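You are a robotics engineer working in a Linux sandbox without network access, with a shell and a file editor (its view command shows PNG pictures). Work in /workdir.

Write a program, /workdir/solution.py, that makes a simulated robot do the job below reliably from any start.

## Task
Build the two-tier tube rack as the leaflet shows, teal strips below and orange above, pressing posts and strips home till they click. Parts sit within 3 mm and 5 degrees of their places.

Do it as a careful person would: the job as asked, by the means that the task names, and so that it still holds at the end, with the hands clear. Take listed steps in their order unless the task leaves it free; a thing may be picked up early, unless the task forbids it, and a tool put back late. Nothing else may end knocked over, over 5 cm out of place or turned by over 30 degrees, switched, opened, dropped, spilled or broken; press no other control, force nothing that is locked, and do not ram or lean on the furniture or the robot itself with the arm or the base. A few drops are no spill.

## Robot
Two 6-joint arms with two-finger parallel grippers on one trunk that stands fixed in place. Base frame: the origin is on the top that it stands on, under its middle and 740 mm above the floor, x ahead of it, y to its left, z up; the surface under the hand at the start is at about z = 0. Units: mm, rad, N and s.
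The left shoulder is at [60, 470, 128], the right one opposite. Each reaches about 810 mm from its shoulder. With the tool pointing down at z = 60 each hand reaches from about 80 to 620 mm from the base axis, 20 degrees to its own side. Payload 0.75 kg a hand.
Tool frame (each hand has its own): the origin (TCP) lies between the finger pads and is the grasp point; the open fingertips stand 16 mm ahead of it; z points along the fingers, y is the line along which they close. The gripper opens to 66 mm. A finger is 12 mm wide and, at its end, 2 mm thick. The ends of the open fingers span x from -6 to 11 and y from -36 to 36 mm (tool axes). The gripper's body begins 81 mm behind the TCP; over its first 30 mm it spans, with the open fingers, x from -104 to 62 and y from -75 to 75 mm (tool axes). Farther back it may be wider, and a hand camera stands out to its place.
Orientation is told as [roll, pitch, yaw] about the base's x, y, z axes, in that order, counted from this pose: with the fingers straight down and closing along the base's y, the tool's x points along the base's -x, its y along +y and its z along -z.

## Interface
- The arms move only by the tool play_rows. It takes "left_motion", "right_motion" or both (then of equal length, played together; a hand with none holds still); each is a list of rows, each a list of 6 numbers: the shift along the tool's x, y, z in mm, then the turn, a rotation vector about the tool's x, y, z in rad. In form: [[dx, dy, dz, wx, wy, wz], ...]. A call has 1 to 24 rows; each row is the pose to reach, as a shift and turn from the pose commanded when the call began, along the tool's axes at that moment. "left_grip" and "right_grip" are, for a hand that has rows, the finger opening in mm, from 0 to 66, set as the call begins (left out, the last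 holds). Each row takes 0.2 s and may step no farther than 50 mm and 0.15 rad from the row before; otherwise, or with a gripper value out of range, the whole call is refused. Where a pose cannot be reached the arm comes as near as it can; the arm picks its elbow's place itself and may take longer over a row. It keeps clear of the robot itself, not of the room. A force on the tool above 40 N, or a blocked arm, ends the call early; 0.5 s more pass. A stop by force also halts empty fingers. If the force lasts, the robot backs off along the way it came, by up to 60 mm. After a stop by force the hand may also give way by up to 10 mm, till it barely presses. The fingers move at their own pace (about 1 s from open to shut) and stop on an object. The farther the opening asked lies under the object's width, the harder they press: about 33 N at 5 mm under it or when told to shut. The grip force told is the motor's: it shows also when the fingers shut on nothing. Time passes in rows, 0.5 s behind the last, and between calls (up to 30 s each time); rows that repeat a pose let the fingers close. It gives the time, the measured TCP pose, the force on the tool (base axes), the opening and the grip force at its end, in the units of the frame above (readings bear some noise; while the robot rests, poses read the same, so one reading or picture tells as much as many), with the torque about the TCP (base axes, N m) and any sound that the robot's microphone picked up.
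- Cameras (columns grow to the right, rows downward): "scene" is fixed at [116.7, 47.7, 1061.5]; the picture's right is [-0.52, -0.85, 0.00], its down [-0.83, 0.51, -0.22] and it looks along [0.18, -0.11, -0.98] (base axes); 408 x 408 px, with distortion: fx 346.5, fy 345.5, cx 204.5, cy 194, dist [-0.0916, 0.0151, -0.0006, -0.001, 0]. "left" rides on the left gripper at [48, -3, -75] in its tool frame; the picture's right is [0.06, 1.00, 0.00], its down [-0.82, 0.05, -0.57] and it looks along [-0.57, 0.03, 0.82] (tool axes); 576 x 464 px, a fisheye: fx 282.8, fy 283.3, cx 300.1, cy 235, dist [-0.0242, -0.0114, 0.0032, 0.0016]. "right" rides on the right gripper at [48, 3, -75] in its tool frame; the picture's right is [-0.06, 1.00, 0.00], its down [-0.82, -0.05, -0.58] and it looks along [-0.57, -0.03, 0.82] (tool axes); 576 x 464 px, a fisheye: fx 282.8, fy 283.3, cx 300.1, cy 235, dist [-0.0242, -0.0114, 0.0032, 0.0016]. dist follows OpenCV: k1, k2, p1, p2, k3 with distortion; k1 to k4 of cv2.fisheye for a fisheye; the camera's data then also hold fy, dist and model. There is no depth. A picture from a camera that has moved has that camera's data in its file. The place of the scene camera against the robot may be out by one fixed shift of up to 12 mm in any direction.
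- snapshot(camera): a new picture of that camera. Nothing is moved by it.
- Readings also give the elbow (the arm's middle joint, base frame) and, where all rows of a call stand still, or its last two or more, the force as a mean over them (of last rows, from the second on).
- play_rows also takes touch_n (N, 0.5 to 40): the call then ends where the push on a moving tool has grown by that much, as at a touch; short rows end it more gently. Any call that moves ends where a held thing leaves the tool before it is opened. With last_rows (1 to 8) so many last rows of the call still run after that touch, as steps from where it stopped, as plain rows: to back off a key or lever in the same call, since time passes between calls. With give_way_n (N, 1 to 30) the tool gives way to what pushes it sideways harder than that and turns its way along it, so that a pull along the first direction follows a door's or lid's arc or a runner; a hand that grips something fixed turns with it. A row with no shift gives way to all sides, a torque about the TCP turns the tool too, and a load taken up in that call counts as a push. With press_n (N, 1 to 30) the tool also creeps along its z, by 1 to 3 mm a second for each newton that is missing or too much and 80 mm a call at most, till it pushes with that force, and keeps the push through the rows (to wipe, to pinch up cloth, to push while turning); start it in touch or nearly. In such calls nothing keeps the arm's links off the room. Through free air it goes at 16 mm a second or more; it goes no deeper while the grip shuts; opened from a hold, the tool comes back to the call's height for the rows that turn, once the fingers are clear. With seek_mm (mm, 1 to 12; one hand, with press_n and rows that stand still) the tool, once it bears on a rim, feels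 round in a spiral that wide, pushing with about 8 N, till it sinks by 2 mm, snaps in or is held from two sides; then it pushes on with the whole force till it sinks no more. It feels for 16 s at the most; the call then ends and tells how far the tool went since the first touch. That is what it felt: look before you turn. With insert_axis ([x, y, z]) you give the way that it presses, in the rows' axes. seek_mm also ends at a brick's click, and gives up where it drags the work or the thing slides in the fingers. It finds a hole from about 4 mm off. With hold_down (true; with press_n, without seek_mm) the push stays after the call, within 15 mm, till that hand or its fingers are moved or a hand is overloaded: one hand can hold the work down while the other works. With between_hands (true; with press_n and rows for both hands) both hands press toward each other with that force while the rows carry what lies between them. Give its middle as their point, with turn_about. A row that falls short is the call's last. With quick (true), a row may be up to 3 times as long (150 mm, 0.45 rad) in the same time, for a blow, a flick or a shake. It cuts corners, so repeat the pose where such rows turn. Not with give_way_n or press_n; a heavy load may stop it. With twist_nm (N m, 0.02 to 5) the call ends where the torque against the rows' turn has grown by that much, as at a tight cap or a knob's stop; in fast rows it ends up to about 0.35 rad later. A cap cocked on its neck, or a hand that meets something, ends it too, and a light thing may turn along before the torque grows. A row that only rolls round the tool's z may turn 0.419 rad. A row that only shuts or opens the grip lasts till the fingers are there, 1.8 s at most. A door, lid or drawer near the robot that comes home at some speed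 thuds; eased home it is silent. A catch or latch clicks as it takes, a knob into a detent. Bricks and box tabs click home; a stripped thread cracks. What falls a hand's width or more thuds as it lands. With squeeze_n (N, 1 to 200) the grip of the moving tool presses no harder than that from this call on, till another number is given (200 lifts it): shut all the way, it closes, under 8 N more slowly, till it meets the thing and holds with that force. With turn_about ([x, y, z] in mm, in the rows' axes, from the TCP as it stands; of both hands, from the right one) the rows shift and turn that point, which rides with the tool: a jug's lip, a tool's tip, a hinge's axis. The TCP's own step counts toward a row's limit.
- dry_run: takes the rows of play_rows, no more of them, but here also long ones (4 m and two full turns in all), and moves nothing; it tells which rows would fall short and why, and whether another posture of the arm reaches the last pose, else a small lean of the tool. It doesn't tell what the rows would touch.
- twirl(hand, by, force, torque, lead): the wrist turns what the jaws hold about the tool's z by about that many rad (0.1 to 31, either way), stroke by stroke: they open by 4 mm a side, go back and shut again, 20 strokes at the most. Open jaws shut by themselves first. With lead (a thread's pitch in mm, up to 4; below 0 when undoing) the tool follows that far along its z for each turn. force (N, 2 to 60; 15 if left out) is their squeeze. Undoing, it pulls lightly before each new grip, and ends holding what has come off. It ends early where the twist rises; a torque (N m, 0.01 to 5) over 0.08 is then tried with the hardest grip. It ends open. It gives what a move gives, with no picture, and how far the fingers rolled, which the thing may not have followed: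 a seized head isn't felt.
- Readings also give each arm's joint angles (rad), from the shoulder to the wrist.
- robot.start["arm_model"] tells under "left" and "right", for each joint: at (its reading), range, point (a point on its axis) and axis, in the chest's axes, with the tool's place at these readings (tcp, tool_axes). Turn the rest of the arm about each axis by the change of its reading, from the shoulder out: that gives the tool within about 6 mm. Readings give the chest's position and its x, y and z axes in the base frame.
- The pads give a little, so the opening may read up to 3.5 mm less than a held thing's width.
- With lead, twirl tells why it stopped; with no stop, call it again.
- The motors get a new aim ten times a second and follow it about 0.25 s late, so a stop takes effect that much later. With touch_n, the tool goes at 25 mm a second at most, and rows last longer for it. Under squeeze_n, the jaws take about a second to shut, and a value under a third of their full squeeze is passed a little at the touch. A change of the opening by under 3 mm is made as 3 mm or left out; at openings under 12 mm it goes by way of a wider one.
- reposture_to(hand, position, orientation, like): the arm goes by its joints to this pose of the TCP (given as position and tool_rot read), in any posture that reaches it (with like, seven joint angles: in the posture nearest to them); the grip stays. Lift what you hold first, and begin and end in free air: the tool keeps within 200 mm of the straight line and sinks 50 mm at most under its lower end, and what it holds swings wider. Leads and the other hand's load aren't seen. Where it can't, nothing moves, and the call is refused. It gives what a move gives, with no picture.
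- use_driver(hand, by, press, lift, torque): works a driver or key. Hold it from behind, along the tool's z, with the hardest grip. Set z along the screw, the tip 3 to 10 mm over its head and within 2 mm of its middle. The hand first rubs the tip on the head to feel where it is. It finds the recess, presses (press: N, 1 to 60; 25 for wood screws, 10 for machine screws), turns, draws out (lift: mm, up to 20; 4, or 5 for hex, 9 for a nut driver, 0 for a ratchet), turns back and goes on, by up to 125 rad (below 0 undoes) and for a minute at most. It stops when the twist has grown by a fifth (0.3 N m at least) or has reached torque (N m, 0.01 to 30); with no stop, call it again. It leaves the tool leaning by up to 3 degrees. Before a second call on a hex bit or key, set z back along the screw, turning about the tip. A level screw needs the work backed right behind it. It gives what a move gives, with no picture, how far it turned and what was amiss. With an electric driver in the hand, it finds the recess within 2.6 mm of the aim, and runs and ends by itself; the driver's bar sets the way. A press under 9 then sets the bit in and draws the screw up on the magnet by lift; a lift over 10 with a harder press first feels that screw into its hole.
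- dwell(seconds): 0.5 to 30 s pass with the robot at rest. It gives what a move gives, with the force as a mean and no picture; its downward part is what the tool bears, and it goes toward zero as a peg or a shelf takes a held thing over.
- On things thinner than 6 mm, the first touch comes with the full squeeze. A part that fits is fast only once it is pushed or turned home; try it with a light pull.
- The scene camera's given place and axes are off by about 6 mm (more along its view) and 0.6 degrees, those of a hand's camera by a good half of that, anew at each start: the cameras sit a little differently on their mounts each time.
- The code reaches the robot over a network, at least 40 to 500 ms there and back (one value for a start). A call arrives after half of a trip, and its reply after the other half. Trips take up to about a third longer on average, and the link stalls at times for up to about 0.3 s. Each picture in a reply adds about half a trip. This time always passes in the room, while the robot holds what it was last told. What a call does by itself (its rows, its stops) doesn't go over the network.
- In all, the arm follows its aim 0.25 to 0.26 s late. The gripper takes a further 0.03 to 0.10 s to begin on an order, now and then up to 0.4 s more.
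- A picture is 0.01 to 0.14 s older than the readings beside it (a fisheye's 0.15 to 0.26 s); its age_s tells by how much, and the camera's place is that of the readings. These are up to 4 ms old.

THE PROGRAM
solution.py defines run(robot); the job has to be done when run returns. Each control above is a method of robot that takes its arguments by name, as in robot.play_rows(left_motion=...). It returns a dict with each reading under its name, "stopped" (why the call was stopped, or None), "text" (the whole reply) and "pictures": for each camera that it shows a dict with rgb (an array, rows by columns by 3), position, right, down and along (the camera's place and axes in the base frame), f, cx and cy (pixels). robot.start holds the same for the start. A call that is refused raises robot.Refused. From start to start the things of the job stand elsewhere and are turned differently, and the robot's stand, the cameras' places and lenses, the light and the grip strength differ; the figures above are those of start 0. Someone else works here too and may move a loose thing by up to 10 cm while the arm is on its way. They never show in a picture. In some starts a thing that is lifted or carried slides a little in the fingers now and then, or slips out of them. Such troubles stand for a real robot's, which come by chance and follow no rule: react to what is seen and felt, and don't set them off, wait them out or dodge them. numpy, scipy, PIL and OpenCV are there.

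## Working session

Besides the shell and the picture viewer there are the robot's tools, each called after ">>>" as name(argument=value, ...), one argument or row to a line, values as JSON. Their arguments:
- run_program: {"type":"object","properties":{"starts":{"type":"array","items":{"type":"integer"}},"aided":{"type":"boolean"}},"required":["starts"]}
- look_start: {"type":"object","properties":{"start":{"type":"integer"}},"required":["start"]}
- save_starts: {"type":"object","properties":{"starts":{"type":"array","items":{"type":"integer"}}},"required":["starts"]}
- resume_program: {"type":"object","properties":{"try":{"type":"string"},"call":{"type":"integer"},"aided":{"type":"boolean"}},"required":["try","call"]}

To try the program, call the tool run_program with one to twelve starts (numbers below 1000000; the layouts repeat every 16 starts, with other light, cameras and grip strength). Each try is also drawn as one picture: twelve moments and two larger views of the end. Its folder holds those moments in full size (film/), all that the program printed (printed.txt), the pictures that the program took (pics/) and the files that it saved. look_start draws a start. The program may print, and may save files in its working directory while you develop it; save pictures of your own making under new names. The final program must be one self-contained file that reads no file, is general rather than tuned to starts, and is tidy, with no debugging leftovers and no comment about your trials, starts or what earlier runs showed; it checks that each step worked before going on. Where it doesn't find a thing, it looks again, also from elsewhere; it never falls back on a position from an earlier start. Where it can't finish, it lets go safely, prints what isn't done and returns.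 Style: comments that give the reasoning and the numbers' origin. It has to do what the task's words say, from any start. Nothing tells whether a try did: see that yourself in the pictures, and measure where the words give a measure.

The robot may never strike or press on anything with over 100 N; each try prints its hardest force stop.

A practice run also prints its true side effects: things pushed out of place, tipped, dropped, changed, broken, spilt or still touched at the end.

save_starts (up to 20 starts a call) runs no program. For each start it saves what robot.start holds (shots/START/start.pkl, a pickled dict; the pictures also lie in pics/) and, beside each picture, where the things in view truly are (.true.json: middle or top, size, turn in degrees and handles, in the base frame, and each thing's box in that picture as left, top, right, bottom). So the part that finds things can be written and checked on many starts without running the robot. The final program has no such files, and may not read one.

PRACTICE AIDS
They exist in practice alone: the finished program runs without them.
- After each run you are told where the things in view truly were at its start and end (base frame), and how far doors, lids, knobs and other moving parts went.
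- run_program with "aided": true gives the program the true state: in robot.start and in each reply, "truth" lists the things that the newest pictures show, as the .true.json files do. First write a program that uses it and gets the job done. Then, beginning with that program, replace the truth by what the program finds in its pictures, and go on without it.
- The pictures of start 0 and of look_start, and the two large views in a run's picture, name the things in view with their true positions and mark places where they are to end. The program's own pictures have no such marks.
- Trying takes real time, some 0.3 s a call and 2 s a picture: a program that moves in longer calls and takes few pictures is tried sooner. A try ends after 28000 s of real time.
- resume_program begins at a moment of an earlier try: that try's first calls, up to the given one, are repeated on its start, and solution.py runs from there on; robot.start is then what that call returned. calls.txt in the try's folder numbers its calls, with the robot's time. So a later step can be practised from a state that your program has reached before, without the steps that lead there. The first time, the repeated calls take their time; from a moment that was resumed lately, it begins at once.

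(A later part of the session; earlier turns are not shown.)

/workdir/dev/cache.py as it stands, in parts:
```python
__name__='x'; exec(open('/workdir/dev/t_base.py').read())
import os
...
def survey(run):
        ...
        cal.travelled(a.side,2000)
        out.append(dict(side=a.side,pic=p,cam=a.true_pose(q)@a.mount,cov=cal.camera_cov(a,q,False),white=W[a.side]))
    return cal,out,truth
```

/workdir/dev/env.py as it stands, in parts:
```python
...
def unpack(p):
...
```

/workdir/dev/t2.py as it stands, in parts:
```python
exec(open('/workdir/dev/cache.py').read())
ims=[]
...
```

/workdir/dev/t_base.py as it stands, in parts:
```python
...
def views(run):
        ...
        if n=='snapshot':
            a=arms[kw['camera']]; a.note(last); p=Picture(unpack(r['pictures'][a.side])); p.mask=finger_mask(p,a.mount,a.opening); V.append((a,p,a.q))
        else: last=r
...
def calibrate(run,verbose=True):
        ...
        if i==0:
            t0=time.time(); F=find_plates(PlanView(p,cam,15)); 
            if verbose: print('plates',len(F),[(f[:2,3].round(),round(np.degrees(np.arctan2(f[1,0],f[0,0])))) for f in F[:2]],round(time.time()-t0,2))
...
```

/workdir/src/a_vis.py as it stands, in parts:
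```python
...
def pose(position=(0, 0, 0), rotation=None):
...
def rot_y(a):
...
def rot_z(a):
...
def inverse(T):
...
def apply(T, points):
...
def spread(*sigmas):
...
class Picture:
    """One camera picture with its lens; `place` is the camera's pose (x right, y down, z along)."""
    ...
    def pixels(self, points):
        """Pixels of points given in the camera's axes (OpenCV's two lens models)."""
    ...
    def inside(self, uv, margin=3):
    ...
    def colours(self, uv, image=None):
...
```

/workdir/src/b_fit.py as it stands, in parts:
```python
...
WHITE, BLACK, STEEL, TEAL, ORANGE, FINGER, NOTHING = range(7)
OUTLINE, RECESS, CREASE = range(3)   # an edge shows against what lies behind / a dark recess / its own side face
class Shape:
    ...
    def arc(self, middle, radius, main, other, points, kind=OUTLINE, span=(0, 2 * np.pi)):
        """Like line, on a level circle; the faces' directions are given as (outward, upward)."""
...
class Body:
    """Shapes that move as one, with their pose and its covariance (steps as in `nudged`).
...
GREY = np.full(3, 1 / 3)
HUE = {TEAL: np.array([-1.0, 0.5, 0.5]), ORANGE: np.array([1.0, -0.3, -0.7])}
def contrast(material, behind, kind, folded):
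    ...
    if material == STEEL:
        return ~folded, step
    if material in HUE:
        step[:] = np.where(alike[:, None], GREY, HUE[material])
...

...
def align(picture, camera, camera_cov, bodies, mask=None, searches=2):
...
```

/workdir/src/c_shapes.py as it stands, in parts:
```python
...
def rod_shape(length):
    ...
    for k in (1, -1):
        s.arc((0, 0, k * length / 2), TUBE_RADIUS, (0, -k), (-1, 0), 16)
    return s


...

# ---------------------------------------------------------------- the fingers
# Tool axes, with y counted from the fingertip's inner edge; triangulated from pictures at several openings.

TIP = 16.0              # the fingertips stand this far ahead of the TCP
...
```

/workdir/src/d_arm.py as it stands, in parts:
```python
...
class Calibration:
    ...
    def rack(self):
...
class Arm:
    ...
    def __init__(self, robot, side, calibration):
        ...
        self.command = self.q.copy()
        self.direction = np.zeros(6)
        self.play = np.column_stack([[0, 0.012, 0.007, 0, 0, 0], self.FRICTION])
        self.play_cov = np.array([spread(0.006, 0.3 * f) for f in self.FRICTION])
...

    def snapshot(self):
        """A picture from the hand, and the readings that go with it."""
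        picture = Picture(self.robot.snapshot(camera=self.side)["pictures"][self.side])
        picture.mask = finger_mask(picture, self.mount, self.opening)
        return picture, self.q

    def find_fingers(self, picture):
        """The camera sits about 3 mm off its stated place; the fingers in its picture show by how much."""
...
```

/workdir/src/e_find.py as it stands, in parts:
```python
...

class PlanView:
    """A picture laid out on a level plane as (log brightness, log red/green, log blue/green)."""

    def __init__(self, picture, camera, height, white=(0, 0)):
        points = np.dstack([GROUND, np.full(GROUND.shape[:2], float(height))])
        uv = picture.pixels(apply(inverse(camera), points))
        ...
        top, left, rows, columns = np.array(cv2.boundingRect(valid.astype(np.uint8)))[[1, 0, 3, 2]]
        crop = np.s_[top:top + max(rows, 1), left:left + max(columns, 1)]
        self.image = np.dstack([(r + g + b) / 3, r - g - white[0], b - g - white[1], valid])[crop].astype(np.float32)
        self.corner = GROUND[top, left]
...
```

View /workdir/pics/m.png

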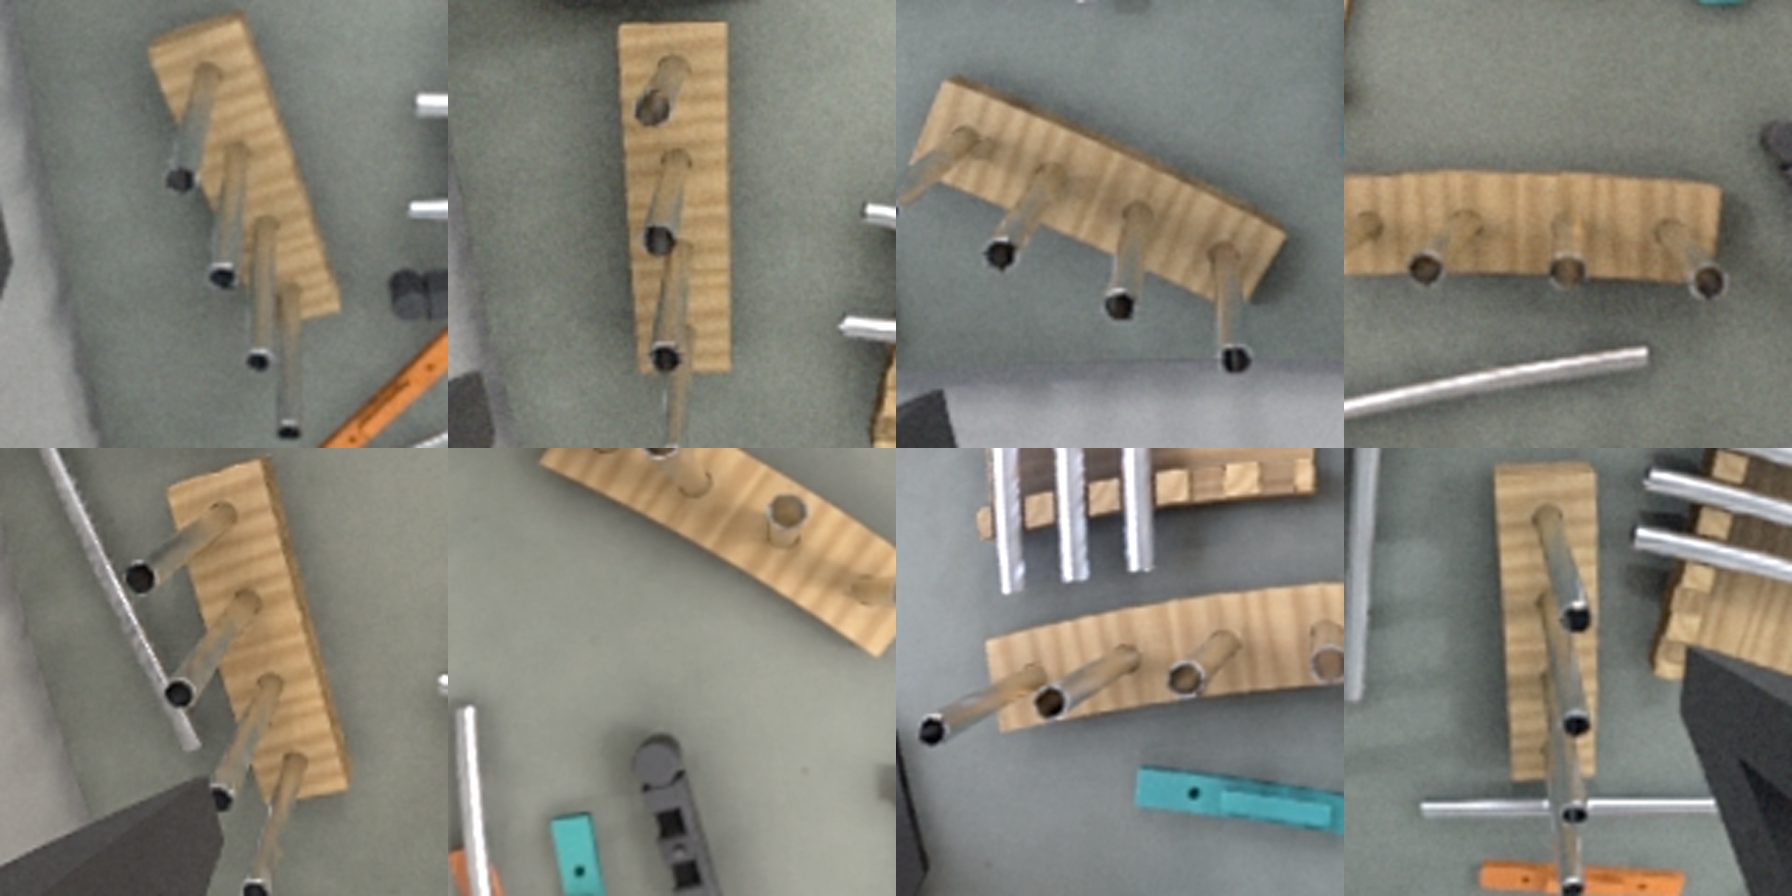

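```bash
cd /workdir; python3 - <<'E'
s=open('src/b_fit.py').read()
s=s.replace('''        return ~folded, step
    if material in HUE''','''        step[kind == RECESS] = GREY
        return ~folded | (kind == RECESS), step
    if material in HUE''')
open('src/b_fit.py','w').write(s)
s=open('src/c_shapes.py').read()
s=s.replace('''        s.arc((0, 0, k * length / 2), TUBE_RADIUS, (0, -k), (-1, 0), 16)
''','''        s.arc((0, 0, k * length / 2), TUBE_RADIUS, (0, -k), (-1, 0), 16)
        s.arc((0, 0, k * length / 2), 5.0, (1, 0), (0, -k), 16, RECESS)
''')
s=s.replace('''

# ---------------------------------------------------------------- the fingers''','''
# A loose part's own axes: x along it, z up from its underside (a rod's: from its middle line); a rail's
# back wall is on the -y side.
ALONG = pose(rotation=rot_z(-np.pi / 2))
PIECES = {"tube": [(TUBE, pose(rotation=rot_y(np.pi / 2)))], "post": [(POST, pose(rotation=rot_y(np.pi / 2)))],
          "teal strip": [(STRIPS[TEAL], ALONG)], "orange strip": [(STRIPS[ORANGE], ALONG)],
          "rail": [(UPPER_RAIL, ALONG)]}
LENGTH = {"tube": TUBE_LENGTH, "post": POST_LENGTH, "teal strip": 144.0, "orange strip": 144.0, "rail": 194.0}
RODS = ("tube", "post")


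# ---------------------------------------------------------------- the fingers''')
open('src/c_shapes.py','w').write(s)
E
cat >> src/e_find.py <<'E'


def bar_evidence(image, kind):
    """How much each pixel looks like the middle line of such a part lying along the rows, from 0 to 1.

    Against the white plate, the table has red/green -0.06 and blue/green -0.07, wood 0.25 and -0.5,
    steel 0 and 0.04; the strips' red/green is beyond 0.6 either way; a rail is half as bright as the table.
    """
    core = box_mean(image, 10, 6)
    light, red, blue = core[..., 0], core[..., 1], core[..., 2]
    if kind in RODS:
        sides = [np.max([ramp(blue - s[..., 2], 0.02, 0.07), ramp(np.abs(red - s[..., 1]), 0.12, 0.25),
                         ramp(np.abs(light - s[..., 0]), 0.15, 0.35) * ramp(blue, -0.03, 0.01)], axis=0)
                 for s in both_sides(core, 12)]
        around = np.minimum(*both_sides(light, 22))
        return (np.minimum(*sides) * ramp(blue, -0.12, -0.04) * ramp(np.abs(red), 0.25, 0.12)
                * ramp(light - around, -0.6, -0.35))
    if kind == "rail":
        wide = box_mean(image[..., 0], 14, 18)
        return ramp(np.minimum(*both_sides(light, 22)) - wide, 0.15, 0.5) * ramp(np.abs(red), 0.25, 0.12)
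    coloured = ramp(image[..., 1] * (1 if kind == "orange strip" else -1), 0.42, 0.6)
    return box_mean(coloured, 2, 18) - np.minimum(*both_sides(box_mean(coloured, 2, 6), 20))


def find_bars(view, kinds):
    """Parts lying flat: (score, kind, place). A part scores by the share of its length that shows."""
    found = []
    for angle in np.arange(0, np.pi, np.pi / 60):
        image, to_base = view.turned(angle)
        valid = box_mean(image[..., 3], 10, 26) > 0.99
        for kind in kinds:
            evidence, length = bar_evidence(image, kind) * valid, LENGTH[kind]
            overrun = np.maximum(*both_sides(box_mean(evidence, 24, 2), length / 2 + 16, 1))
            score = box_mean(1.3 * evidence - 0.3 * valid, length, 6) - 0.2 * overrun
            for value, xy, _ in best_peaks(score.astype(np.float32), to_base, angle, 0.33):
                found.append((value, kind, pose((*xy, view.height if kind in RODS else 0), rot_z(angle))))
    return found


def find_post_tops(shots):
    """Standing posts: a dark hole at a post's height that several pictures agree on."""
    votes, views = np.zeros(GROUND.shape[:2]), np.zeros(GROUND.shape[:2])
    for shot in shots:
        view = PlanView(shot, POST_LENGTH + 6)
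        light, size = view.image[..., 0], cv2.getStructuringElement(cv2.MORPH_ELLIPSE, (9, 9))
        hole = cv2.morphologyEx(cv2.GaussianBlur(light, (0, 0), 1.0), cv2.MORPH_BLACKHAT, size)
        valid = cv2.erode(view.image[..., 3], size, borderValue=0)
        votes[view.crop] += valid * cv2.GaussianBlur(cv2.dilate(ramp(hole, 0.15, 0.7), np.ones((3, 3))), (0, 0), 0.7)
        views[view.crop] += valid
    score = (votes / (views + 1.2)).astype(np.float32)
    peaks = (score > 0.25) & (score == cv2.dilate(score, np.ones((13, 13), np.uint8)))
    return [(value, "post", pose((*xy, POST_LENGTH / 2 + 6), rot_y(-np.pi / 2)))
            for value, xy in zip(score[peaks], GROUND[peaks])]


class Thing(Body):
    """A loose part, or one in the rack."""

    def __init__(self, kind, place, cov=None):
        super().__init__(PIECES[kind], place, cov)
        self.kind, self.length = kind, LENGTH[kind]

    @property
    def standing(self):
        return abs(self.place[2, 0]) > 0.8

    def line(self, count=2):
        return apply(self.place, np.outer(np.linspace(-0.5, 0.5, count), X * self.length))

    def doubt(self, scale=1.0):
        """How far off a place from a plan view may be: strips and rails lie flat, rods may lie on other things."""
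        if self.standing:
            return spread(3, 3 * scale, 3 * scale, 0, 0.03, 0.03)
        if self.kind in RODS:
            return spread(8 * scale, 4 * scale, 6, 0, 0.04, 0.03 * scale)
        return spread(5 * scale, 4 * scale, 1, 0.01, 0.01, 0.04 * scale)

    def overlaps(self, other, gap):
        """Whether a good part of this thing lies within `gap` of the other's middle line."""
        points = apply(inverse(other.place), self.line(9))
        off = np.hypot(np.maximum(np.abs(points[:, 0]) - other.length / 2, 0), points[:, 1])
        if self.standing:
            off = np.linalg.norm((self.line(9) - other.place[:3, 3])[:, :2], axis=1)
        return (off < gap).mean() > 0.4

    def fit(self, shots, others=()):
        """Refines the pose picture by picture, the fullest view first; gives the share of edges found."""
        shares = [shot.shows(self.line(7)).mean() / shot.range_of(self.place) for shot in shots]
        seen = found = 0
        hiding = [Body(other.pieces, other.place, traced=False) for other in others]
        for i in np.argsort(shares)[::-1][:4]:
            if shares[i] > 0.5 * max(shares):
                _, cov = align(shots[i], shots[i].camera, shots[i].cov, [self] + hiding, shots[i].mask)
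                self.cov = cov[6:12, 6:12]
                seen, found = seen + self.seen, found + self.seen * self.support
        self.seen, self.support = seen, found / max(seen, 1)
        return self.support
E
python3 - <<'E'
s=open('/workdir/src/e_find.py').read()
s=s.replace('''    def __init__(self, picture, camera, height, white=(0, 0)):
        points''','''    def __init__(self, picture, height):
        camera, white, self.height = picture.camera, picture.white, height
        points''')
s=s.replace("        crop = np.s_","        self.crop = np.s_").replace("valid])[crop].astype(np.float32)","valid])[self.crop].astype(np.float32)")
s=s.replace('''

class PlanView:''','''

class Shot(Picture):
    """A hand camera's picture with its fingers masked; the arm's calibration gives `camera` and `cov`."""

    def __init__(self, data, arm):
        super().__init__(data)
        self.arm, self.q = arm, arm.q
        self.mask = finger_mask(self, arm.mount, arm.opening)
        self.locate()

    def locate(self):
        self.camera = self.arm.true_pose(self.q) @ self.arm.mount
        self.cov = self.arm.calibration.camera_cov(self.arm, self.q, False)

    @property
    def white(self):
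        return self.arm.white

    def shows(self, points, camera=None):
        uv = self.pixels(apply(inverse(self.camera if camera is None else camera), points))
        return self.inside(uv, 8) & (self.colours(uv[None], self.mask)[0] == 0)

    def range_of(self, place):
        return np.linalg.norm(place[:3, 3] - self.camera[:3, 3])


class PlanView:''')
open('/workdir/src/e_find.py','w').write(s)
s=open('/workdir/src/d_arm.py').read()
a=s.index('    def snapshot(self):'); b=s.index('    def find_fingers')
s=s[:a]+'''    def snapshot(self):
        return Shot(self.robot.snapshot(camera=self.side)["pictures"][self.side], self)

'''+s[b:]
s=s.replace("        self.direction = np.zeros(6)\n","        self.direction, self.white = np.zeros(6), np.zeros(2)\n")
open('/workdir/src/d_arm.py','w').write(s)
s=open('/workdir/dev/t_base.py').read()
s=s.replace("p=Picture(unpack(r['pictures'][a.side])); p.mask=finger_mask(p,a.mount,a.opening);","p=Shot(unpack(r['pictures'][a.side]),a);").replace("PlanView(p,cam,15)","PlanView(p,15)")
open('/workdir/dev/t_base.py','w').write(s)
s=open('/workdir/dev/cache.py').read()
s=s.replace("out.append(dict(side=a.side,pic=p,cam=a.true_pose(q)@a.mount,cov=cal.camera_cov(a,q,False),white=W[a.side]))","a.white=W[a.side]; p.locate(); out.append(p)")
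open('/workdir/dev/cache.py','w').write(s)
E
cat > dev/t3.py <<'E'
exec(open('/workdir/dev/cache.py').read())
cv2.setNumThreads(1)
for st in sys.argv[1:]:
    cal,S,truth=survey(f'runs/009_start{st}'); t0=time.time()
    U=[s for i,s in enumerate(S) if i not in (1,2,9,10)]
    C=[]
    for s in U: C+=find_bars(PlanView(s,12),['tube','teal strip','orange strip','rail'])
    C+=find_post_tops(U); C.sort(key=lambda c:-c[0]); t1=time.time()
    things=[]
    for sc,k,pl in C:
        t=Thing(k,pl)
        if any(o.kind==k and t.overlaps(o,16) for o in things): continue
        if abs(apply(inverse(cal.rack),pl[:3,3])[:2]).max()<125: continue
        t.score=sc; t.cov=t.doubt()
        if k=='rail':
            u=Thing(k,pl@pose(rotation=rot_z(np.pi)),t.doubt()); u.score=sc; t.fit(U); u.fit(U); t.alt=u.support; u.alt=t.support
            if u.support>t.support: t=u
        else: t.fit(U)
        if any(o.kind==k and t.overlaps(o,10) for o in things): continue
        things.append(t)
    print('==',st,round(t1-t0,1),round(time.time()-t1,1))
    for k in PIECES:
        T=[t for t in truth if k in t['name']]; out=[]; used=set()
        for t in things:
            if t.kind!=k: continue
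            s=f'{t.score:.2f}/{t.support:.2f}'
            d=[np.linalg.norm(t.place[:2,3]-x['centre'][:2]) for x in T]
            if d and min(d)<20:
                x=T[int(np.argmin(d))]; used.add(int(np.argmin(d)))
                if k=='rail': s+=f'({t.alt:.2f} yaw {(np.degrees(np.arctan2(t.place[1,0],t.place[0,0]))-x["yaw"])%360:.0f})'
                if min(d)>9 or (k!='rail' and abs(t.place[2,3]-x['centre'][2])>4): s+=str((t.place[:3,3]-x['centre']).round())
            else: s='?'+s+str(t.place[:3,3].astype(int))
            out.append(s)
        print(' ',k,' '.join(out),'MISSED' if len(used)<len(T) else '',[x['centre'] for i,x in enumerate(T) if i not in used] or '')
E
python3 dev/t3.py 17 18 19 20 > /tmp/a.txt & python3 dev/t3.py 25 26 29 31 > /tmp/b.txt; wait; cat /tmp/a.txt /tmp/b.txt
```

```text
== 17 19.6 3.8
  tube 0.98/0.63[ 4. -7. -8.] 0.98/0.73[  5.  -5. -19.] 0.98/0.74[  1.  -5. -17.] 0.98/0.72[ -4.  -4. -18.] 0.98/0.66[ 3. -5. -5.] 0.97/0.69[ -7.  -5. -20.] 0.96/0.69 0.96/0.61 0.95/0.87 0.88/0.71[ 2. -4. -5.] ?0.78/0.36[ 200 -590    5] ?0.71/0.47[ 427 -594    3] ?0.57/0.48[ 644 -597    4] ?0.35/0.41[ 589 -275   12]  
  post 0.71/0.65[-11.  -7.  -1.] 0.71/0.56[-10.  -6.  -0.] ?0.61/0.66[ 414 -443   70] 0.58/0.64[-9. -6. -1.] ?0.57/0.25[ 348 -200   72] ?0.55/0.34[282 243  68] ?0.48/0.37[296 405  70] ?0.47/0.17[249 148  69] ?0.46/0.29[ 296 -292   72] ?0.46/0.22[ 355 -297   70] ?0.45/0.25[ 16 392  71] ?0.45/0.34[690 237  72] ?0.45/0.36[724 149  70] ?0.45/0.30[31 31 72] ?0.45/0.41[642  23  70] ?0.45/0.45[648  64  68] ?0.45/0.43[661  51  71] ?0.45/0.26[208 248  72] ?0.44/0.28[298 147  73] ?0.44/0.34[595 511  70] ?0.43/0.19[543 550  72] ?0.42/0.18[36 66 67] ?0.41/0.40[293 370  68] ?0.41/0.32[ 393 -289   71] ?0.41/0.29[ 400 -344   74] ?0.40/0.32[331 221  66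] ?0.40/0.27[ 373 -300   72] ?0.40/0.42[685 100  75] ?0.39/0.28[378 221  71] ?0.39/0.29[365 135  72] ?0.39/0.22[ 509 -327   69] ?0.39/0.29[326 140  71] ?0.38/0.21[ 528 -330   69] ?0.38/0.32[ 354 -240   69] ?0.38/0.31[ 343 -121   70] ?0.37/0.37[268 228  70] ?0.37/0.31[ 299 -327   73] ?0.37/0.39[641 -72  69] ?0.37/0.27[424 303  72] ?0.37/0.26[579 480  70] ?0.36/0.26[ 503 -273   67] ?0.36/0.19[  45 -423   73] ?0.34/0.31[567 514  70] ?0.34/0.27[406 209  68] ?0.33/0.28[ 291 -205   72] ?0.33/0.30[ 395 -212   72] ?0.33/0.38[326 301  67] ?0.33/0.33[450 214  67] ?0.32/0.24[211 229  71] ?0.32/0.35[ 261 -293   70] ?0.32/0.32[ 370 -267   74] ?0.32/0.13[ 489 -332   74] ?0.32/0.23[365 314  69] ?0.32/0.23[532 111  69] ?0.32/0.32[ 370 -199   73] ?0.32/0.35[684 132  74] ?0.31/0.30[359 403  70] ?0.31/0.32[261 320  73] ?0.31/0.35[359 383  76] ?0.31/0.25[557  80  71] ?0.31/0.24[562 -56  72] ?0.31/0.17[ 322 -387   70] ?0.31/0.30[620 202  68] ?0.31/0.19[221 205  70] ?0.31/0.24[422 285  73] ?0.31/0.38[280 322  69] ?0.31/0.24[547 -70  70] ?0.30/0.36[569 239  73] ?0.30/0.34[261 343  71] ?0.30/0.30[ 399 -367   70] ?0.30/0.24[464 233  74] ?0.30/0.32[282 297  71] ?0.29/0.12[ 442 -210   70] ?0.29/0.36[292 342  68] ?0.29/0.48[590 244  70] ?0.29/0.31[ 539 -275   71] ?0.28/0.13[ 462 -333   72] ?0.28/0.20[ 544 -120   73] ?0.28/0.31[ 560 -274   70] ?0.28/0.17[ 343 -143   71] ?0.27/0.12[234   1  72] ?0.27/0.37[ 459 -272   70] ?0.27/0.24[404 154  69] ?0.27/0.32[413 356  70] ?0.27/0.32[ 295 -273   72] ?0.27/0.11[234 443  71] ?0.26/0.21[ 376 -120   69] ?0.26/0.33[331 344  71] ?0.26/0.16[ 209 -313   70] ?0.26/0.26[ 361 -323   69] ?0.26/0.23[404 338  70] ?0.26/0.39[ 628 -113   67] ?0.26/0.22[ 258 -197   70] ?0.25/0.34[385 383  73] ?0.25/0.11[  55 -485   71] ?0.25/0.26[ 296 -250   71] ?0.25/0.15[ 421 -211   69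] ?0.25/0.14[209  77  71] ?0.25/0.11[  35 -478   72]  
  teal strip ?0.98/0.86[ 472 -226    0] ?0.95/0.96[484 239   0]  
  orange strip ?0.86/0.91[552 220   0] ?0.66/0.93[ 581 -410    0]  
  rail 0.95/0.81(0.70 yaw 269)[ -6. -12. -17.] 0.75/0.76(0.56 yaw 269) ?0.61/0.35[169 193   0] ?0.58/0.23[ 357 -512    0] ?0.52/0.30[154   2   0] ?0.37/0.28[ 190 -390    0] ?0.36/0.28[389 330   0] ?0.36/0.42[-24 534   0] ?0.34/0.23[   0 -583    0]  
== 18 18.7 3.4
  tube 0.99/0.66[ -4.  -0. -13.] 0.99/0.58[-1.  2. -5.] 0.98/0.70[ -9.  -0. -18.] 0.98/0.69[  0.   4. -20.] 0.98/0.55[ -8.   1. -12.] 0.97/0.68 0.97/0.73 0.96/0.52 0.94/0.75 0.88/0.55[-4. -1. -8.] ?0.78/0.50[ 246 -588    8] ?0.75/0.55[ 466 -586    1] ?0.36/0.58[ 638 -585    3] ?0.33/0.49[-47 300  13]  
  post 0.78/0.66 0.76/0.69 0.73/0.71 0.69/0.70 ?0.51/0.28[ 287 -189   70] ?0.49/0.30[336 144  69] ?0.49/0.26[234  13  69] ?0.47/0.26[326 417  72] ?0.45/0.28[   8 -402   69] ?0.45/0.26[  6 405  70] ?0.45/0.39[678 200  72] ?0.45/0.21[188 271  70] ?0.45/0.33[  4 459  70] ?0.45/0.36[634 -25  71] ?0.45/0.33[714 105  71] ?0.45/0.22[235  38  70] ?0.45/0.26[410 493  72] ?0.45/0.29[ 403 -209   70] ?0.44/0.20[189 293  72] ?0.44/0.27[234  56  69] ?0.42/0.35[238 274  70] ?0.41/0.32[378 135  63] ?0.41/0.20[552  74  71] ?0.40/0.30[370 235  72] ?0.40/0.24[549 515  74] ?0.40/0.28[367 214  69] ?0.40/0.20[360 144  71] ?0.39/0.34[264 272  68] ?0.39/0.20[320 480  72] ?0.39/0.15[ 327 -344   69] ?0.39/0.22[266 128  74] ?0.39/0.31[ 168 -266   67] ?0.38/0.34[ 621 -150   67] ?0.38/0.25[232 144  69] ?0.38/0.40[ 633 -109   70] ?0.37/0.17[ 366 -200   69] ?0.37/0.35[ 208 -269   74] ?0.37/0.28[407 295  71] ?0.37/0.19[ 240 -362   71] ?0.37/0.30[409 278  70] ?0.36/0.32[ 269 -199   72] ?0.36/0.38[ 225 -263   70] ?0.36/0.27[233 -17  69] ?0.35/0.20[204  65  71]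 ?0.35/0.31[315 143  71] ?0.35/0.18[  37 -481   70] ?0.34/0.26[ 368 -135   70] ?0.34/0.33[559  38  70] ?0.34/0.33[240 292  69] ?0.34/0.32[368 254  72] ?0.33/0.32[ 96 496  74] ?0.33/0.36[560 544  70] ?0.33/0.35[235 175  69] ?0.33/0.28[ 560 -122   71] ?0.32/0.38[ 414 -288   68] ?0.32/0.31[246 233  71] ?0.32/0.22[368 177  73] ?0.32/0.21[ 452 -212   68] ?0.31/0.28[ 462 -198   71] ?0.31/0.33[ 184 -267   70] ?0.31/0.20[291 381  66] ?0.31/0.34[289 414  68] ?0.31/0.26[558 -84  72] ?0.31/0.21[539 -95  73] ?0.31/0.17[375 426  69] ?0.31/0.14[327 382  68] ?0.30/0.10[427 403  70] ?0.30/0.18[ 363 -222   70] ?0.30/0.11[ 38 480  71] ?0.30/0.16[ 368 -243   68] ?0.30/0.27[339 523  71] ?0.29/0.20[186 241  68] ?0.29/0.22[ 281 -354   69] ?0.29/0.31[300 307  70] ?0.28/0.24[ 289 -213   72] ?0.28/0.20[ 69 491  71] ?0.27/0.17[483 248  72] ?0.27/0.35[680 -63  75] ?0.27/0.27[467 208  71] ?0.27/0.13[36 64 66] ?0.26/0.27[367 273  68] ?0.26/0.18[ 304 -257   69] ?0.26/0.09[194 393  69] ?0.26/0.03[265  26  71] ?0.26/0.23[396 222  68] ?0.26/0.29[209 273  72] ?0.26/0.36[268 214  68] ?0.25/0.29[359 297  71] ?0.25/0.30[434 201  72]  
  teal strip ?0.96/0.87[ 472 -235    0] ?0.94/0.89[470 258   0]  
  orange strip ?0.78/0.97[532 230   0] ?0.54/0.55[ 525 -227    0]  
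  rail 0.89/0.81(0.62 yaw 270) 0.83/0.81(0.64 yaw 271) ?0.57/0.20[  26 -594    0] ?0.49/0.30[174 129   0] ?0.44/0.25[ 247 -332    0] ?0.43/0.27[260 144   0] ?0.42/0.25[  61 -218   -1] ?0.42/0.20[ 544 -231    0] ?0.42/0.25[ 395 -427    0]  
== 19 18.7 3.6
  tube 0.98/0.82[10. -3. -4.] 0.98/0.67[  9.   1. -19.] 0.98/0.75[ 12.  -2. -14.] 0.97/0.78 0.96/0.76 0.95/0.69[  8.  -0. -15.] 0.94/0.62[ 10.  -3. -11.] 0.93/0.69[  9.  -1. -11.] 0.92/0.66[  5.  -2. -18.] 0.84/0.63 ?0.73/0.54[ 246 -589    2] ?0.70/0.74[ 453 -591    7] ?0.67/0.76[ 628 -592    6] ?0.61/0.38[370 123   9] ?0.47/0.46[ -1 498  13] ?0.38/0.17[  24 -568   13] ?0.33/0.36[446 323   8]  
  post 0.77/0.76 0.71/0.69 0.70/0.75 ?0.64/0.69[ 431 -412   70] ?0.62/0.21[ 284 -215   70] ?0.61/0.51[693 129  75] ?0.56/0.24[ 234 -343   71] ?0.54/0.49[ 649 -173   69] ?0.53/0.27[ 235 -268   69] ?0.53/0.37[ 326 -211   69] ?0.52/0.35[343 372  71] ?0.51/0.37[302 369  74] ?0.50/0.33[ 267 -300   69] ?0.48/0.37[322 198  72] ?0.48/0.17[ 235 -204   70] ?0.48/0.19[ 230 -223   72] ?0.48/0.28[ 272 -279   74] ?0.47/0.21[ 240 -186   70] ?0.47/0.35[ 322 -365   71] ?0.47/0.34[ 292 -283   74] ?0.47/0.36[250 310  74] ?0.46/0.34[285 216  73] ?0.45/0.27[ 151 -237   68] ?0.45/0.13[ 142 -255   70] ?0.45/0.33[ 17 387  71] ?0.45/0.26[ 18 407  70] ?0.45/0.34[649 -87  69] ?0.45/0.22[421 481  71] ?0.45/0.37[326 479  67] ?0.45/0.36[601 511  71] ?0.45/0.40[ 700 -130   72] ?0.45/0.37[668 -49  71] ?0.45/0.30[583 485  71] ?0.44/0.23[ 227 -310   70] ?0.44/0.38[573 517  69] ?0.44/0.32[354 517  68] ?0.43/0.35[ 279 -242   71] ?0.42/0.21[546 551  72] ?0.42/0.36[ 703 -114   73] ?0.42/0.25[558 489  73] ?0.42/0.36[ 345 -355   72] ?0.42/0.28[ 308 -288   71] ?0.41/0.28[316 133  71] ?0.41/0.32[ 256 -218   70] ?0.40/0.22[227 213  70] ?0.40/0.37[327 314  71] ?0.39/0.37[ 302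 -354   73] ?0.38/0.31[ 310 -309   72] ?0.37/0.23[ 257 -180   75] ?0.37/0.20[ 344 -371   66] ?0.37/0.31[566   3  70] ?0.36/0.26[287 141  74] ?0.36/0.28[505 242  68] ?0.36/0.29[ 573 -168   68] ?0.35/0.20[433 318  68] ?0.34/0.31[578 -81  68] ?0.34/0.22[417 154  69] ?0.34/0.32[416 133  68] ?0.33/0.30[ 300 -138   73] ?0.33/0.20[543 472  68] ?0.33/0.29[ 362 -204   70] ?0.33/0.35[579 534  69] ?0.33/0.24[391 199  71] ?0.32/0.33[124 467  73] ?0.32/0.34[ 635 -210   66] ?0.32/0.27[ 326 -141   70] ?0.32/0.17[526 -38  69] ?0.31/0.32[446 224  69] ?0.31/0.31[ 182 -263   69] ?0.31/0.13[ 219 -265   71] ?0.31/0.24[301 413  71] ?0.31/0.20[432 358  69] ?0.31/0.19[ 159 -198   70] ?0.31/0.20[429 338  67] ?0.31/0.25[339 409  68] ?0.31/0.15[202 354  70] ?0.31/0.16[  58 -425   71] ?0.31/0.29[ 534 -107   67] ?0.31/0.17[540  29  71] ?0.30/0.20[357 134  72] ?0.30/0.27[577 466  70] ?0.30/0.31[ 23 463  70] ?0.29/0.24[ 402 -287   72] ?0.29/0.24[440 304  71] ?0.29/0.28[397 130  69] ?0.29/0.15[263 144  69] ?0.29/0.35[ 290 -307   69] ?0.29/0.33[ 690 -240   74] ?0.28/0.15[443 394  69] ?0.28/0.26[ 539 -124   69] ?0.28/0.13[236   5  71] ?0.28/0.14[212 391  70] ?0.28/0.29[563 -63  70] ?0.28/0.27[543  91  69] ?0.28/0.05[ 445 -209   68] ?0.27/0.37[394 279  70] ?0.27/0.32[572 122  71] ?0.27/0.25[388 375  71] ?0.27/0.33[445 263  71] ?0.27/0.31[578 145  68] ?0.27/0.15[231 150  68] ?0.27/0.23[ 66 -14  70] ?0.26/0.22[67 33 69] ?0.26/0.29[44 61 70] ?0.26/0.17[ 216 -101   69] ?0.25/0.35[354 199  73] ?0.25/0.24[ 335 -308   73] ?0.25/0.37[ 741 -201   71] ?0.25/0.28[ 574 -139   72]  
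  teal strip ?0.96/0.90[ 539 -119    0] ?0.95/0.95[489 231   0]  
  orange strip ?0.84/0.88[ 558 -388    0] ?0.65/0.83[588 271   0]  
  rail 0.90/0.78(0.70 yaw 270) 0.62/0.79(0.61 yaw 270)[  9.  -4. -17.] ?0.39/0.26[586  56   0]  
== 20 18.3 2.4
  tube 1.00/0.64 0.99/0.49 0.98/0.66[ 3. -1. -6.] 0.98/0.53 0.97/0.72[ -3.   0. -17.] 0.97/0.59[  4.  -0. -15.] 0.96/0.61 0.95/0.80[-0. -2. -9.] 0.94/0.65[  6.   8. -23.] 0.87/0.74 ?0.64/0.41[ 221 -589    3] ?0.58/0.51[ 646 -593    1] ?0.54/0.53[ 450 -593    0] ?0.44/0.39[ 566 -474   11]  
  post 0.79/0.71 0.77/0.72 0.70/0.69 0.58/0.77 ?0.55/0.32[690 195  70] ?0.49/0.39[317 308  71] ?0.47/0.25[ 519 -478   68] ?0.45/0.19[304 130  71] ?0.45/0.28[  10 -401   69] ?0.45/0.23[ 15 406  70] ?0.45/0.38[640 -27  70] ?0.44/0.33[304 291  68] ?0.44/0.31[291 317  69] ?0.43/0.28[273 195  68] ?0.42/0.26[555 -83  72] ?0.41/0.25[ 509 -462   69] ?0.41/0.19[ 496 -444   70] ?0.41/0.26[218 204  68] ?0.41/0.24[ 279 -230   70] ?0.41/0.30[ 486 -428   72] ?0.41/0.19[321 127  67] ?0.39/0.31[ 308 -216   74] ?0.39/0.30[ 566 -129   71] ?0.38/0.40[ 638 -119   69] ?0.37/0.30[274 282  70] ?0.37/0.13[  24 -472   72] ?0.36/0.28[ 258 -299   70] ?0.36/0.27[196 209  72] ?0.35/0.39[ 221 -227   71] ?0.35/0.21[ 331 -286   70] ?0.34/0.36[ 625 -161   72] ?0.34/0.14[ 393 -224   73] ?0.33/0.20[563 506  72] ?0.33/0.20[543 551  72] ?0.32/0.15[ 96 -51  68] ?0.32/0.17[221 -10  70] ?0.31/0.20[343 372  69] ?0.31/0.23[321 380  72] ?0.31/0.30[256 230  73] ?0.31/0.28[277 223  72] ?0.31/0.18[412 377  68] ?0.31/0.28[280 243  73] ?0.31/0.29[287 262  72] ?0.31/0.24[423 318  72] ?0.30/0.31[225 225  72] ?0.30/0.30[ 196 -206   73] ?0.30/0.28[250 209  71] ?0.30/0.24[299 187  71] ?0.29/0.14[242 -11  72] ?0.29/0.15[121 -64  72] ?0.29/0.22[ 311 -149   72] ?0.28/0.18[382 119  70] ?0.28/0.26[564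  32  71] ?0.28/0.33[206 228  68] ?0.28/0.19[ 345 -148   72] ?0.27/0.15[201  90  72] ?0.27/0.20[550 475  66] ?0.27/0.26[253 296  69] ?0.27/0.09[217  78  74] ?0.26/0.28[ 290 -211   72] ?0.26/0.20[ 312 -284   69] ?0.26/0.28[422 301  72] ?0.26/0.18[533  71  73] ?0.26/0.12[390 418  71] ?0.26/0.28[ 533 -495   72] ?0.25/0.13[ 429 -223   71] ?0.25/0.21[323 201  68]  
  teal strip ?0.81/0.62[496 240   0] ?0.80/0.75[ 461 -253    0]  
  orange strip ?0.86/0.89[555 221   0] ?0.76/0.90[ 539 -166    0]  
  rail ?0.95/0.29[  82 -180   -1] ?0.81/0.33[431 285   0] 0.80/0.75(0.66 yaw 270) ?0.56/0.23[  14 -587    0] MISSED [[426.0, 308.0, 17.0]]
== 25 18.9 3.3
  tube 0.98/0.61 0.97/0.60 0.97/0.66[ -6.   4. -16.] 0.97/0.68[  1.  14. -20.] 0.97/0.69 0.95/0.52[  5.   5. -16.] 0.95/0.69[ -4.   1. -15.] 0.94/0.72 0.94/0.72[ -8.   7. -14.] 0.92/0.64 ?0.64/0.40[ 484 -579    4] ?0.49/0.33[ 245 -583    8] ?0.46/0.37[  62 -539    8] ?0.43/0.44[158 276  10] ?0.34/0.39[ 645 -575    9]  
  post ?0.79/0.72[ 430 -442   69] 0.71/0.68 0.71/0.63 0.69/0.62 ?0.62/0.47[679 193  73] ?0.45/0.25[  7 397  70] ?0.45/0.43[640 -27  69] ?0.44/0.44[696 -62  71] ?0.43/0.30[ 237 -284   70] ?0.42/0.29[534  79  73] ?0.41/0.21[538 499  71] ?0.39/0.25[562 494  69] ?0.39/0.36[257 299  71] ?0.38/0.25[197 -34  71] ?0.37/0.17[ 227 -135   71] ?0.37/0.37[ 434 -287   71] ?0.37/0.38[ 643 -114   70] ?0.37/0.25[549 517  72] ?0.37/0.35[297 300  70] ?0.37/0.35[558 544  70] ?0.36/0.34[577 520  72] ?0.36/0.29[ 277 -334   70] ?0.36/0.09[ 229 -150   71] ?0.36/0.35[ 380 -283   75] ?0.36/0.34[ 204 -297   71] ?0.36/0.25[559 -78  71] ?0.35/0.35[ 569 -122   71] ?0.35/0.24[ 277 -347   69] ?0.34/0.34[576 547  72] ?0.34/0.25[554 -56  72] ?0.34/0.42[ 236 -223   68] ?0.33/0.41[693 -49  75] ?0.33/0.29[ 431 -354   73] ?0.32/0.42[ 436 -310   74] ?0.32/0.26[555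  70  71] ?0.31/0.20[196 123  70] ?0.31/0.19[233 363  74] ?0.31/0.39[ 632 -160   72] ?0.31/0.26[63 21 71] ?0.31/0.28[ 173 -212   71] ?0.31/0.29[ 173 -241   73] ?0.31/0.34[ 379 -202   71] ?0.31/0.35[ 303 -271   70] ?0.31/0.23[526 482  69] ?0.31/0.19[ 206 -333   68] ?0.31/0.16[194  39  69] ?0.30/0.30[ 237 -310   67] ?0.30/0.46[286 197  72] ?0.30/0.22[ 199 -105   71] ?0.29/0.22[288 379  71] ?0.29/0.33[142 253  69] ?0.29/0.27[104 470  71] ?0.29/0.31[566  37  73] ?0.29/0.21[428 108  70] ?0.28/0.28[ 305 -215   67] ?0.28/0.34[575 -25  66] ?0.27/0.23[289 422  70] ?0.27/0.37[ 440 -371   69] ?0.27/0.30[241 221  71] ?0.27/0.28[243 201  71] ?0.27/0.36[682  83  72] ?0.27/0.21[142 234  69] ?0.27/0.15[  58 -422   74] ?0.26/0.24[ 63 -30  69] ?0.26/0.26[557 477  68] ?0.26/0.34[ 221 -199   71] ?0.26/0.20[406 490  73] ?0.26/0.22[  74 -519   72] ?0.26/0.26[37 71 69] ?0.26/0.19[ 401 -283   72] ?0.25/0.20[ 207 -372   72]  
  teal strip ?0.98/0.87[ 547 -182    0] ?0.96/0.91[624 296   0]  
  orange strip ?0.80/0.95[ 535 -374    0] ?0.69/0.92[540  61   0]  
  rail 0.76/0.74(0.56 yaw 271) 0.76/0.75(0.57 yaw 270) ?0.67/0.31[ 173 -163    0] ?0.59/0.37[385 299   0] ?0.43/0.36[ 227 -294    0] 0.41/0.17(0.15 yaw 77)[ 14.   1. -17.] 0.36/0.25(0.23 yaw 287)[ 19.   7. -17.] ?0.34/0.19[233 131   0] ?0.34/0.31[ 388 -267    0] ?0.34/0.17[  30 -588    0] ?0.33/0.16[ 252 -126    0]  
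== 26 19.2 2.6
  tube 0.99/0.53 0.99/0.59 0.99/0.63[ 4.  7. -6.] 0.99/0.62 0.98/0.68[  1.  -3. -16.] 0.98/0.66[  9.  -0. -14.] 0.98/0.69[  2.   7. -13.] 0.98/0.61[  7.  -3. -17.] 0.97/0.65[  3.  -2. -17.] 0.97/0.58[  9. -11. -16.] ?0.80/0.51[ 468 -586    5] ?0.69/0.39[ 251 -582   13] ?0.44/0.45[480   1   4] ?0.41/0.48[ 667 -586    7]  
  post 0.71/0.67 ?0.71/0.59[ 337 -475   70] 0.71/0.66 0.69/0.71 ?0.59/0.45[696 156  71] ?0.57/0.30[268 310  70] ?0.56/0.46[ 641 -146   69] ?0.52/0.23[293 373  74] ?0.49/0.31[ 563 -145   72] ?0.47/0.36[285 312  69] ?0.47/0.33[264 331  71] ?0.45/0.29[  14 -401   69] ?0.45/0.38[641 -58  69] ?0.45/0.18[181 215  71] ?0.45/0.21[ 15 405  70] ?0.45/0.32[202 240  74] ?0.45/0.36[695 -97  71] ?0.45/0.19[182 241  68] ?0.45/0.28[199 217  71] ?0.45/0.42[650 -19  73] ?0.45/0.35[595 516  71] ?0.43/0.29[386 377  71] ?0.43/0.28[ 287 -298   71] ?0.40/0.35[593 539  72] ?0.40/0.27[555 497  71] ?0.39/0.41[277 236  70] ?0.39/0.24[ 558 -102   72] ?0.38/0.39[ 625 -190   73] ?0.37/0.29[ 343 -228   68] ?0.37/0.37[286 330  71] ?0.36/0.24[ 395 -293   72] ?0.36/0.31[581 493  69] ?0.36/0.33[573 -54  69] ?0.35/0.41[241 237  75] ?0.35/0.16[  43 -478   70] ?0.35/0.37[258 210  71] ?0.34/0.40[230 214  69] ?0.34/0.37[ 304 -224   69] ?0.33/0.28[388 202  74] ?0.32/0.21[ 532 -103   72] ?0.31/0.27[294 392  70] ?0.31/0.28[239 311  72] ?0.31/0.30[237 280  70] ?0.31/0.25[382 316  68] ?0.31/0.27[274 393  69] ?0.31/0.29[273 368  72] ?0.31/0.22[186 335  74] ?0.31/0.29[384 337  69] ?0.31/0.17[  63 -422   69] ?0.31/0.17[178 303  70] ?0.31/0.29[477 -44  68] ?0.30/0.25[296 408  70] ?0.28/0.26[240 334  69] ?0.28/0.32[567   4  66] ?0.28/0.21[442  54  71] ?0.28/0.21[425  43  71] ?0.27/0.15[  96 -492   70] ?0.27/0.33[ 332 -303   73] ?0.27/0.30[ 307 -197   67] ?0.26/0.34[ 336 -279   70] ?0.26/0.21[20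 84 71] ?0.26/0.40[348 300  69] ?0.26/0.20[43 66 68] ?0.26/0.11[  73 -485   72] ?0.26/0.28[ 313 -178   71] ?0.25/0.37[ 326 -324   75] ?0.25/0.35[ 590 -181   67] ?0.25/0.27[ 567 -115   72]  
  teal strip ?0.96/0.94[ 289 -122    0] ?0.95/0.84[561 268   0]  
  orange strip ?0.84/0.86[440 207   0] ?0.62/0.90[ 618 -355    0]  
  rail 0.93/0.78(0.63 yaw 270) 0.59/0.81(0.63 yaw 270) ?0.55/0.17[  32 -589    0] ?0.34/0.24[ -25 -533    1] ?0.33/0.15[ 161 -101    0] ?0.33/0.18[179 -96   0]  
== 29 18.8 3.0
  tube 0.99/0.69[ -5.   8. -15.] 0.98/0.69[ -3.  -2. -16.] 0.98/0.62 0.98/0.77[-1.  2. -8.] 0.95/0.71[ 2.  4. -5.] 0.91/0.70 0.90/0.60 0.89/0.85[ 5.  3. -6.] 0.85/0.69 ?0.71/0.50[ 254 -585    6] ?0.71/0.41[ 473 -583    6] 0.66/0.71  
  post 0.77/0.67 0.77/0.60 0.71/0.54 0.71/0.63 ?0.61/0.37[691 180  71] ?0.50/0.34[223 192  69] ?0.50/0.37[ 328 -219   70] ?0.50/0.41[ 622 -120   70] ?0.49/0.30[ 237 -340   69] ?0.47/0.32[200 286  73] ?0.45/0.23[  9 396  70] ?0.45/0.37[633 -37  67] ?0.45/0.33[ 13 469  73] ?0.45/0.18[  19 -385   69] ?0.45/0.43[648   0  72] ?0.45/0.33[677 -74  71] ?0.45/0.39[679 -56  72] ?0.45/0.29[284 176  74] ?0.45/0.33[202 266  72] ?0.43/0.32[ 331 -277   69] ?0.43/0.34[ 255 -220   70] ?0.41/0.44[207 208  69] ?0.39/0.30[ 378 -286   70] ?0.38/0.20[281 115  71] ?0.37/0.24[553 518  72] ?0.37/0.21[544 501  72] ?0.36/0.31[ 296 -325   73] ?0.36/0.29[282 217  71] ?0.36/0.27[292 249  75] ?0.36/0.31[554  34  73] ?0.35/0.31[ 537 -387   69] ?0.35/0.22[ 282 -378   73] ?0.35/0.36[223 272  73] ?0.35/0.29[ 378 -249   68] ?0.35/0.28[ 337 -364   70] ?0.34/0.33[230 169  70] ?0.33/0.40[ 608 -165   73] ?0.33/0.32[255 172  71] ?0.32/0.23[ 410 -285   72] ?0.32/0.25[278 289  67] ?0.32/0.34[ 429 -271   70] ?0.32/0.40[ 431 -294   69] ?0.32/0.29[305 195  71] ?0.32/0.16[361 206  73] ?0.31/0.29[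 543 -402   69] ?0.31/0.31[312 251  73] ?0.31/0.29[273 267  72] ?0.31/0.27[251 265  68] ?0.31/0.26[257 225  72] ?0.31/0.28[274 243  73] ?0.31/0.31[206 172  72] ?0.31/0.18[235  25  72] ?0.31/0.15[264  50  73] ?0.31/0.20[ 240 -384   69] ?0.31/0.20[130 209  71] ?0.30/0.22[368 223  71] ?0.30/0.18[ 229 -159   75] ?0.29/0.29[226 -14  69] ?0.29/0.25[ 554 -131   69] ?0.29/0.16[358 187  69] ?0.29/0.20[144 186  70] ?0.29/0.26[ 548 -148   73] ?0.29/0.18[360 244  70] ?0.28/0.31[555 -93  72] ?0.28/0.32[ 291 -358   69] ?0.28/0.20[ 181 -260   70] ?0.27/0.27[ 378 -227   66] ?0.27/0.18[232   4  72] ?0.27/0.29[ 313 -275   69] ?0.27/0.19[463  99  72] ?0.27/0.17[  56 -423   71] ?0.27/0.16[ 256 -149   69] ?0.26/0.23[313 163  71] ?0.26/0.17[ 485 -163   72] ?0.26/0.12[384 430  69] ?0.26/0.23[397 262  74] ?0.26/0.11[ 264 -174   70] ?0.26/0.37[565 546  70] ?0.26/0.28[ 375 -367   69] ?0.26/0.21[317  90  70] ?0.25/0.26[ 409 -309   70]  
  teal strip ?0.92/0.77[ 487 -392    0] ?0.79/0.75[591 320   0]  
  orange strip ?0.83/0.91[507 187   0] ?0.66/0.77[ 606 -367    0]  
  rail 0.91/0.81(0.66 yaw 270) 0.75/0.69(0.56 yaw 270) ?0.67/0.37[314 238   0] ?0.64/0.29[ 97 226   0] ?0.62/0.27[ 175 -311    0] ?0.52/0.28[ 234 -456    0] ?0.48/0.22[ 307 -361    0] ?0.35/0.20[500 111   0]  
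== 31 18.1 3.4
  tube 0.99/0.61 0.98/0.69 0.98/0.80[ -4.   3. -13.] 0.98/0.58[ -1.  11. -17.] 0.98/0.66[  2.   6. -13.] 0.98/0.76[ -3.  -2. -14.] 0.96/0.63[  8.  -5. -15.] 0.94/0.62 0.92/0.47 0.91/0.62 ?0.41/0.43[  91 -606   16] ?0.35/0.31[  57 -538   14] ?0.34/0.26[ 172 -480    6] ?0.33/0.30[-64 415  11]  
  post ?0.71/0.59[ 347 -536   69] 0.62/0.76 0.62/0.65 ?0.62/0.41[ 692 -150   75] 0.59/0.78 ?0.54/0.31[554 442  71] ?0.54/0.29[275  47  72] ?0.47/0.28[ 533 -149   72] ?0.45/0.29[  12 -399   70] ?0.45/0.31[566 546  71] ?0.45/0.33[543 530  70] ?0.45/0.19[ 10 401  71] ?0.45/0.42[ 639 -119   68] ?0.45/0.42[371 510  73] ?0.45/0.43[657 -83  72] ?0.45/0.21[  14 -457   70] ?0.45/0.12[  48 -480   70] ?0.45/0.45[585 475  69] ?0.44/0.14[217  -2  70] ?0.43/0.35[296 241  68] ?0.43/0.11[218 264  73] ?0.43/0.19[220 171  71] ?0.43/0.32[ 446 -351   71] ?0.42/0.29[ 563 -194   72] ?0.42/0.38[302 224  70] ?0.42/0.48[ 641 -203   70] ?0.40/0.31[278 240  68] ?0.40/0.04[209 -63  71] ?0.40/0.31[525 -65  68] ?0.39/0.20[ 224 -254   75] ?0.38/0.17[222 240  70] ?0.38/0.31[299 263  67] ?0.38/0.13[537 502  70] ?0.37/0.29[295  48  69] ?0.37/0.41[ 578 -441   68] ?0.37/0.29[280 261  71] ?0.36/0.23[209 100  75] ?0.36/0.20[271  97  69] ?0.36/0.25[296  95  71] ?0.35/0.32[323 223  71] ?0.35/0.36[304 157  68] ?0.35/0.28[518 -40  69] ?0.35/0.30[ 338 -257   65] ?0.34/0.29[270 211  73] ?0.34/0.40[563 -17  71] ?0.34/0.35[ 624 -240   71] ?0.34/0.34[ 563 -108   73] ?0.33/0.30[356 226  69] ?0.32/0.20[ 407 -268   68] ?0.32/0.12[114 -26  72] ?0.32/0.27[223 201  71] ?0.31/0.23[417  93  72] ?0.31/0.19[ 502 -154   71] ?0.31/0.10[  77 -489   70] ?0.31/0.36[ 523 -116   70] ?0.31/0.15[  65 -516   70] ?0.31/0.33[346 542  72] ?0.31/0.19[521 468  69] ?0.31/0.15[529 417  69] ?0.31/0.31[551 -90  72] ?0.30/0.30[303 134  71] ?0.30/0.20[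 444 -275   75] ?0.30/0.26[501 -59  70] ?0.29/0.20[ 32 478  71] ?0.29/0.29[389 222  74] ?0.29/0.35[ 566 -164   71] ?0.29/0.20[ 104 -494   72] ?0.29/0.16[65 -9 71] ?0.28/0.29[564  52  75] ?0.28/0.30[ 453 -390   70] ?0.28/0.19[409 209  70] ?0.28/0.15[439  95  71] ?0.27/0.23[409 246  70] ?0.27/0.27[355  43  70] ?0.27/0.27[ 587 -457   69] ?0.27/0.19[410 227  71] ?0.27/0.15[494 138  75] ?0.27/0.34[295 202  68] ?0.27/0.21[212 130  70] ?0.26/0.15[410  76  71] ?0.26/0.31[252 164  71] ?0.26/0.35[280 159  72] ?0.26/0.32[ 729 -242   68] ?0.26/0.35[ 303 -262   73] ?0.26/0.11[ 239 -424   73] ?0.26/0.36[563  97  71] ?0.26/0.35[568 121  69] ?0.25/0.29[ 284 -333   71] ?0.25/0.35[ 589 -225   70] ?0.25/0.37[588  36  70] ?0.25/0.26[ 324 -320   69] ?0.25/0.12[210  61  69]  
  teal strip ?0.98/0.91[531  15   0] ?0.96/0.84[ 521 -574    0]  
  orange strip ?0.83/0.90[590 207   0] ?0.61/0.84[ 623 -453    0]  
  rail 0.93/0.76(0.57 yaw 270) ?0.89/0.28[ 550 -160    0] 0.84/0.73(0.44 yaw 270) ?0.82/0.38[404 185   0] ?0.73/0.16[  34 -586    0] ?0.59/0.29[204 127   0] ?0.55/0.29[ 163 -203    0] ?0.42/0.15[ -10 -529    0] ?0.40/0.44[278 200   1] ?0.35/0.16[  -8 -594    0]  
```

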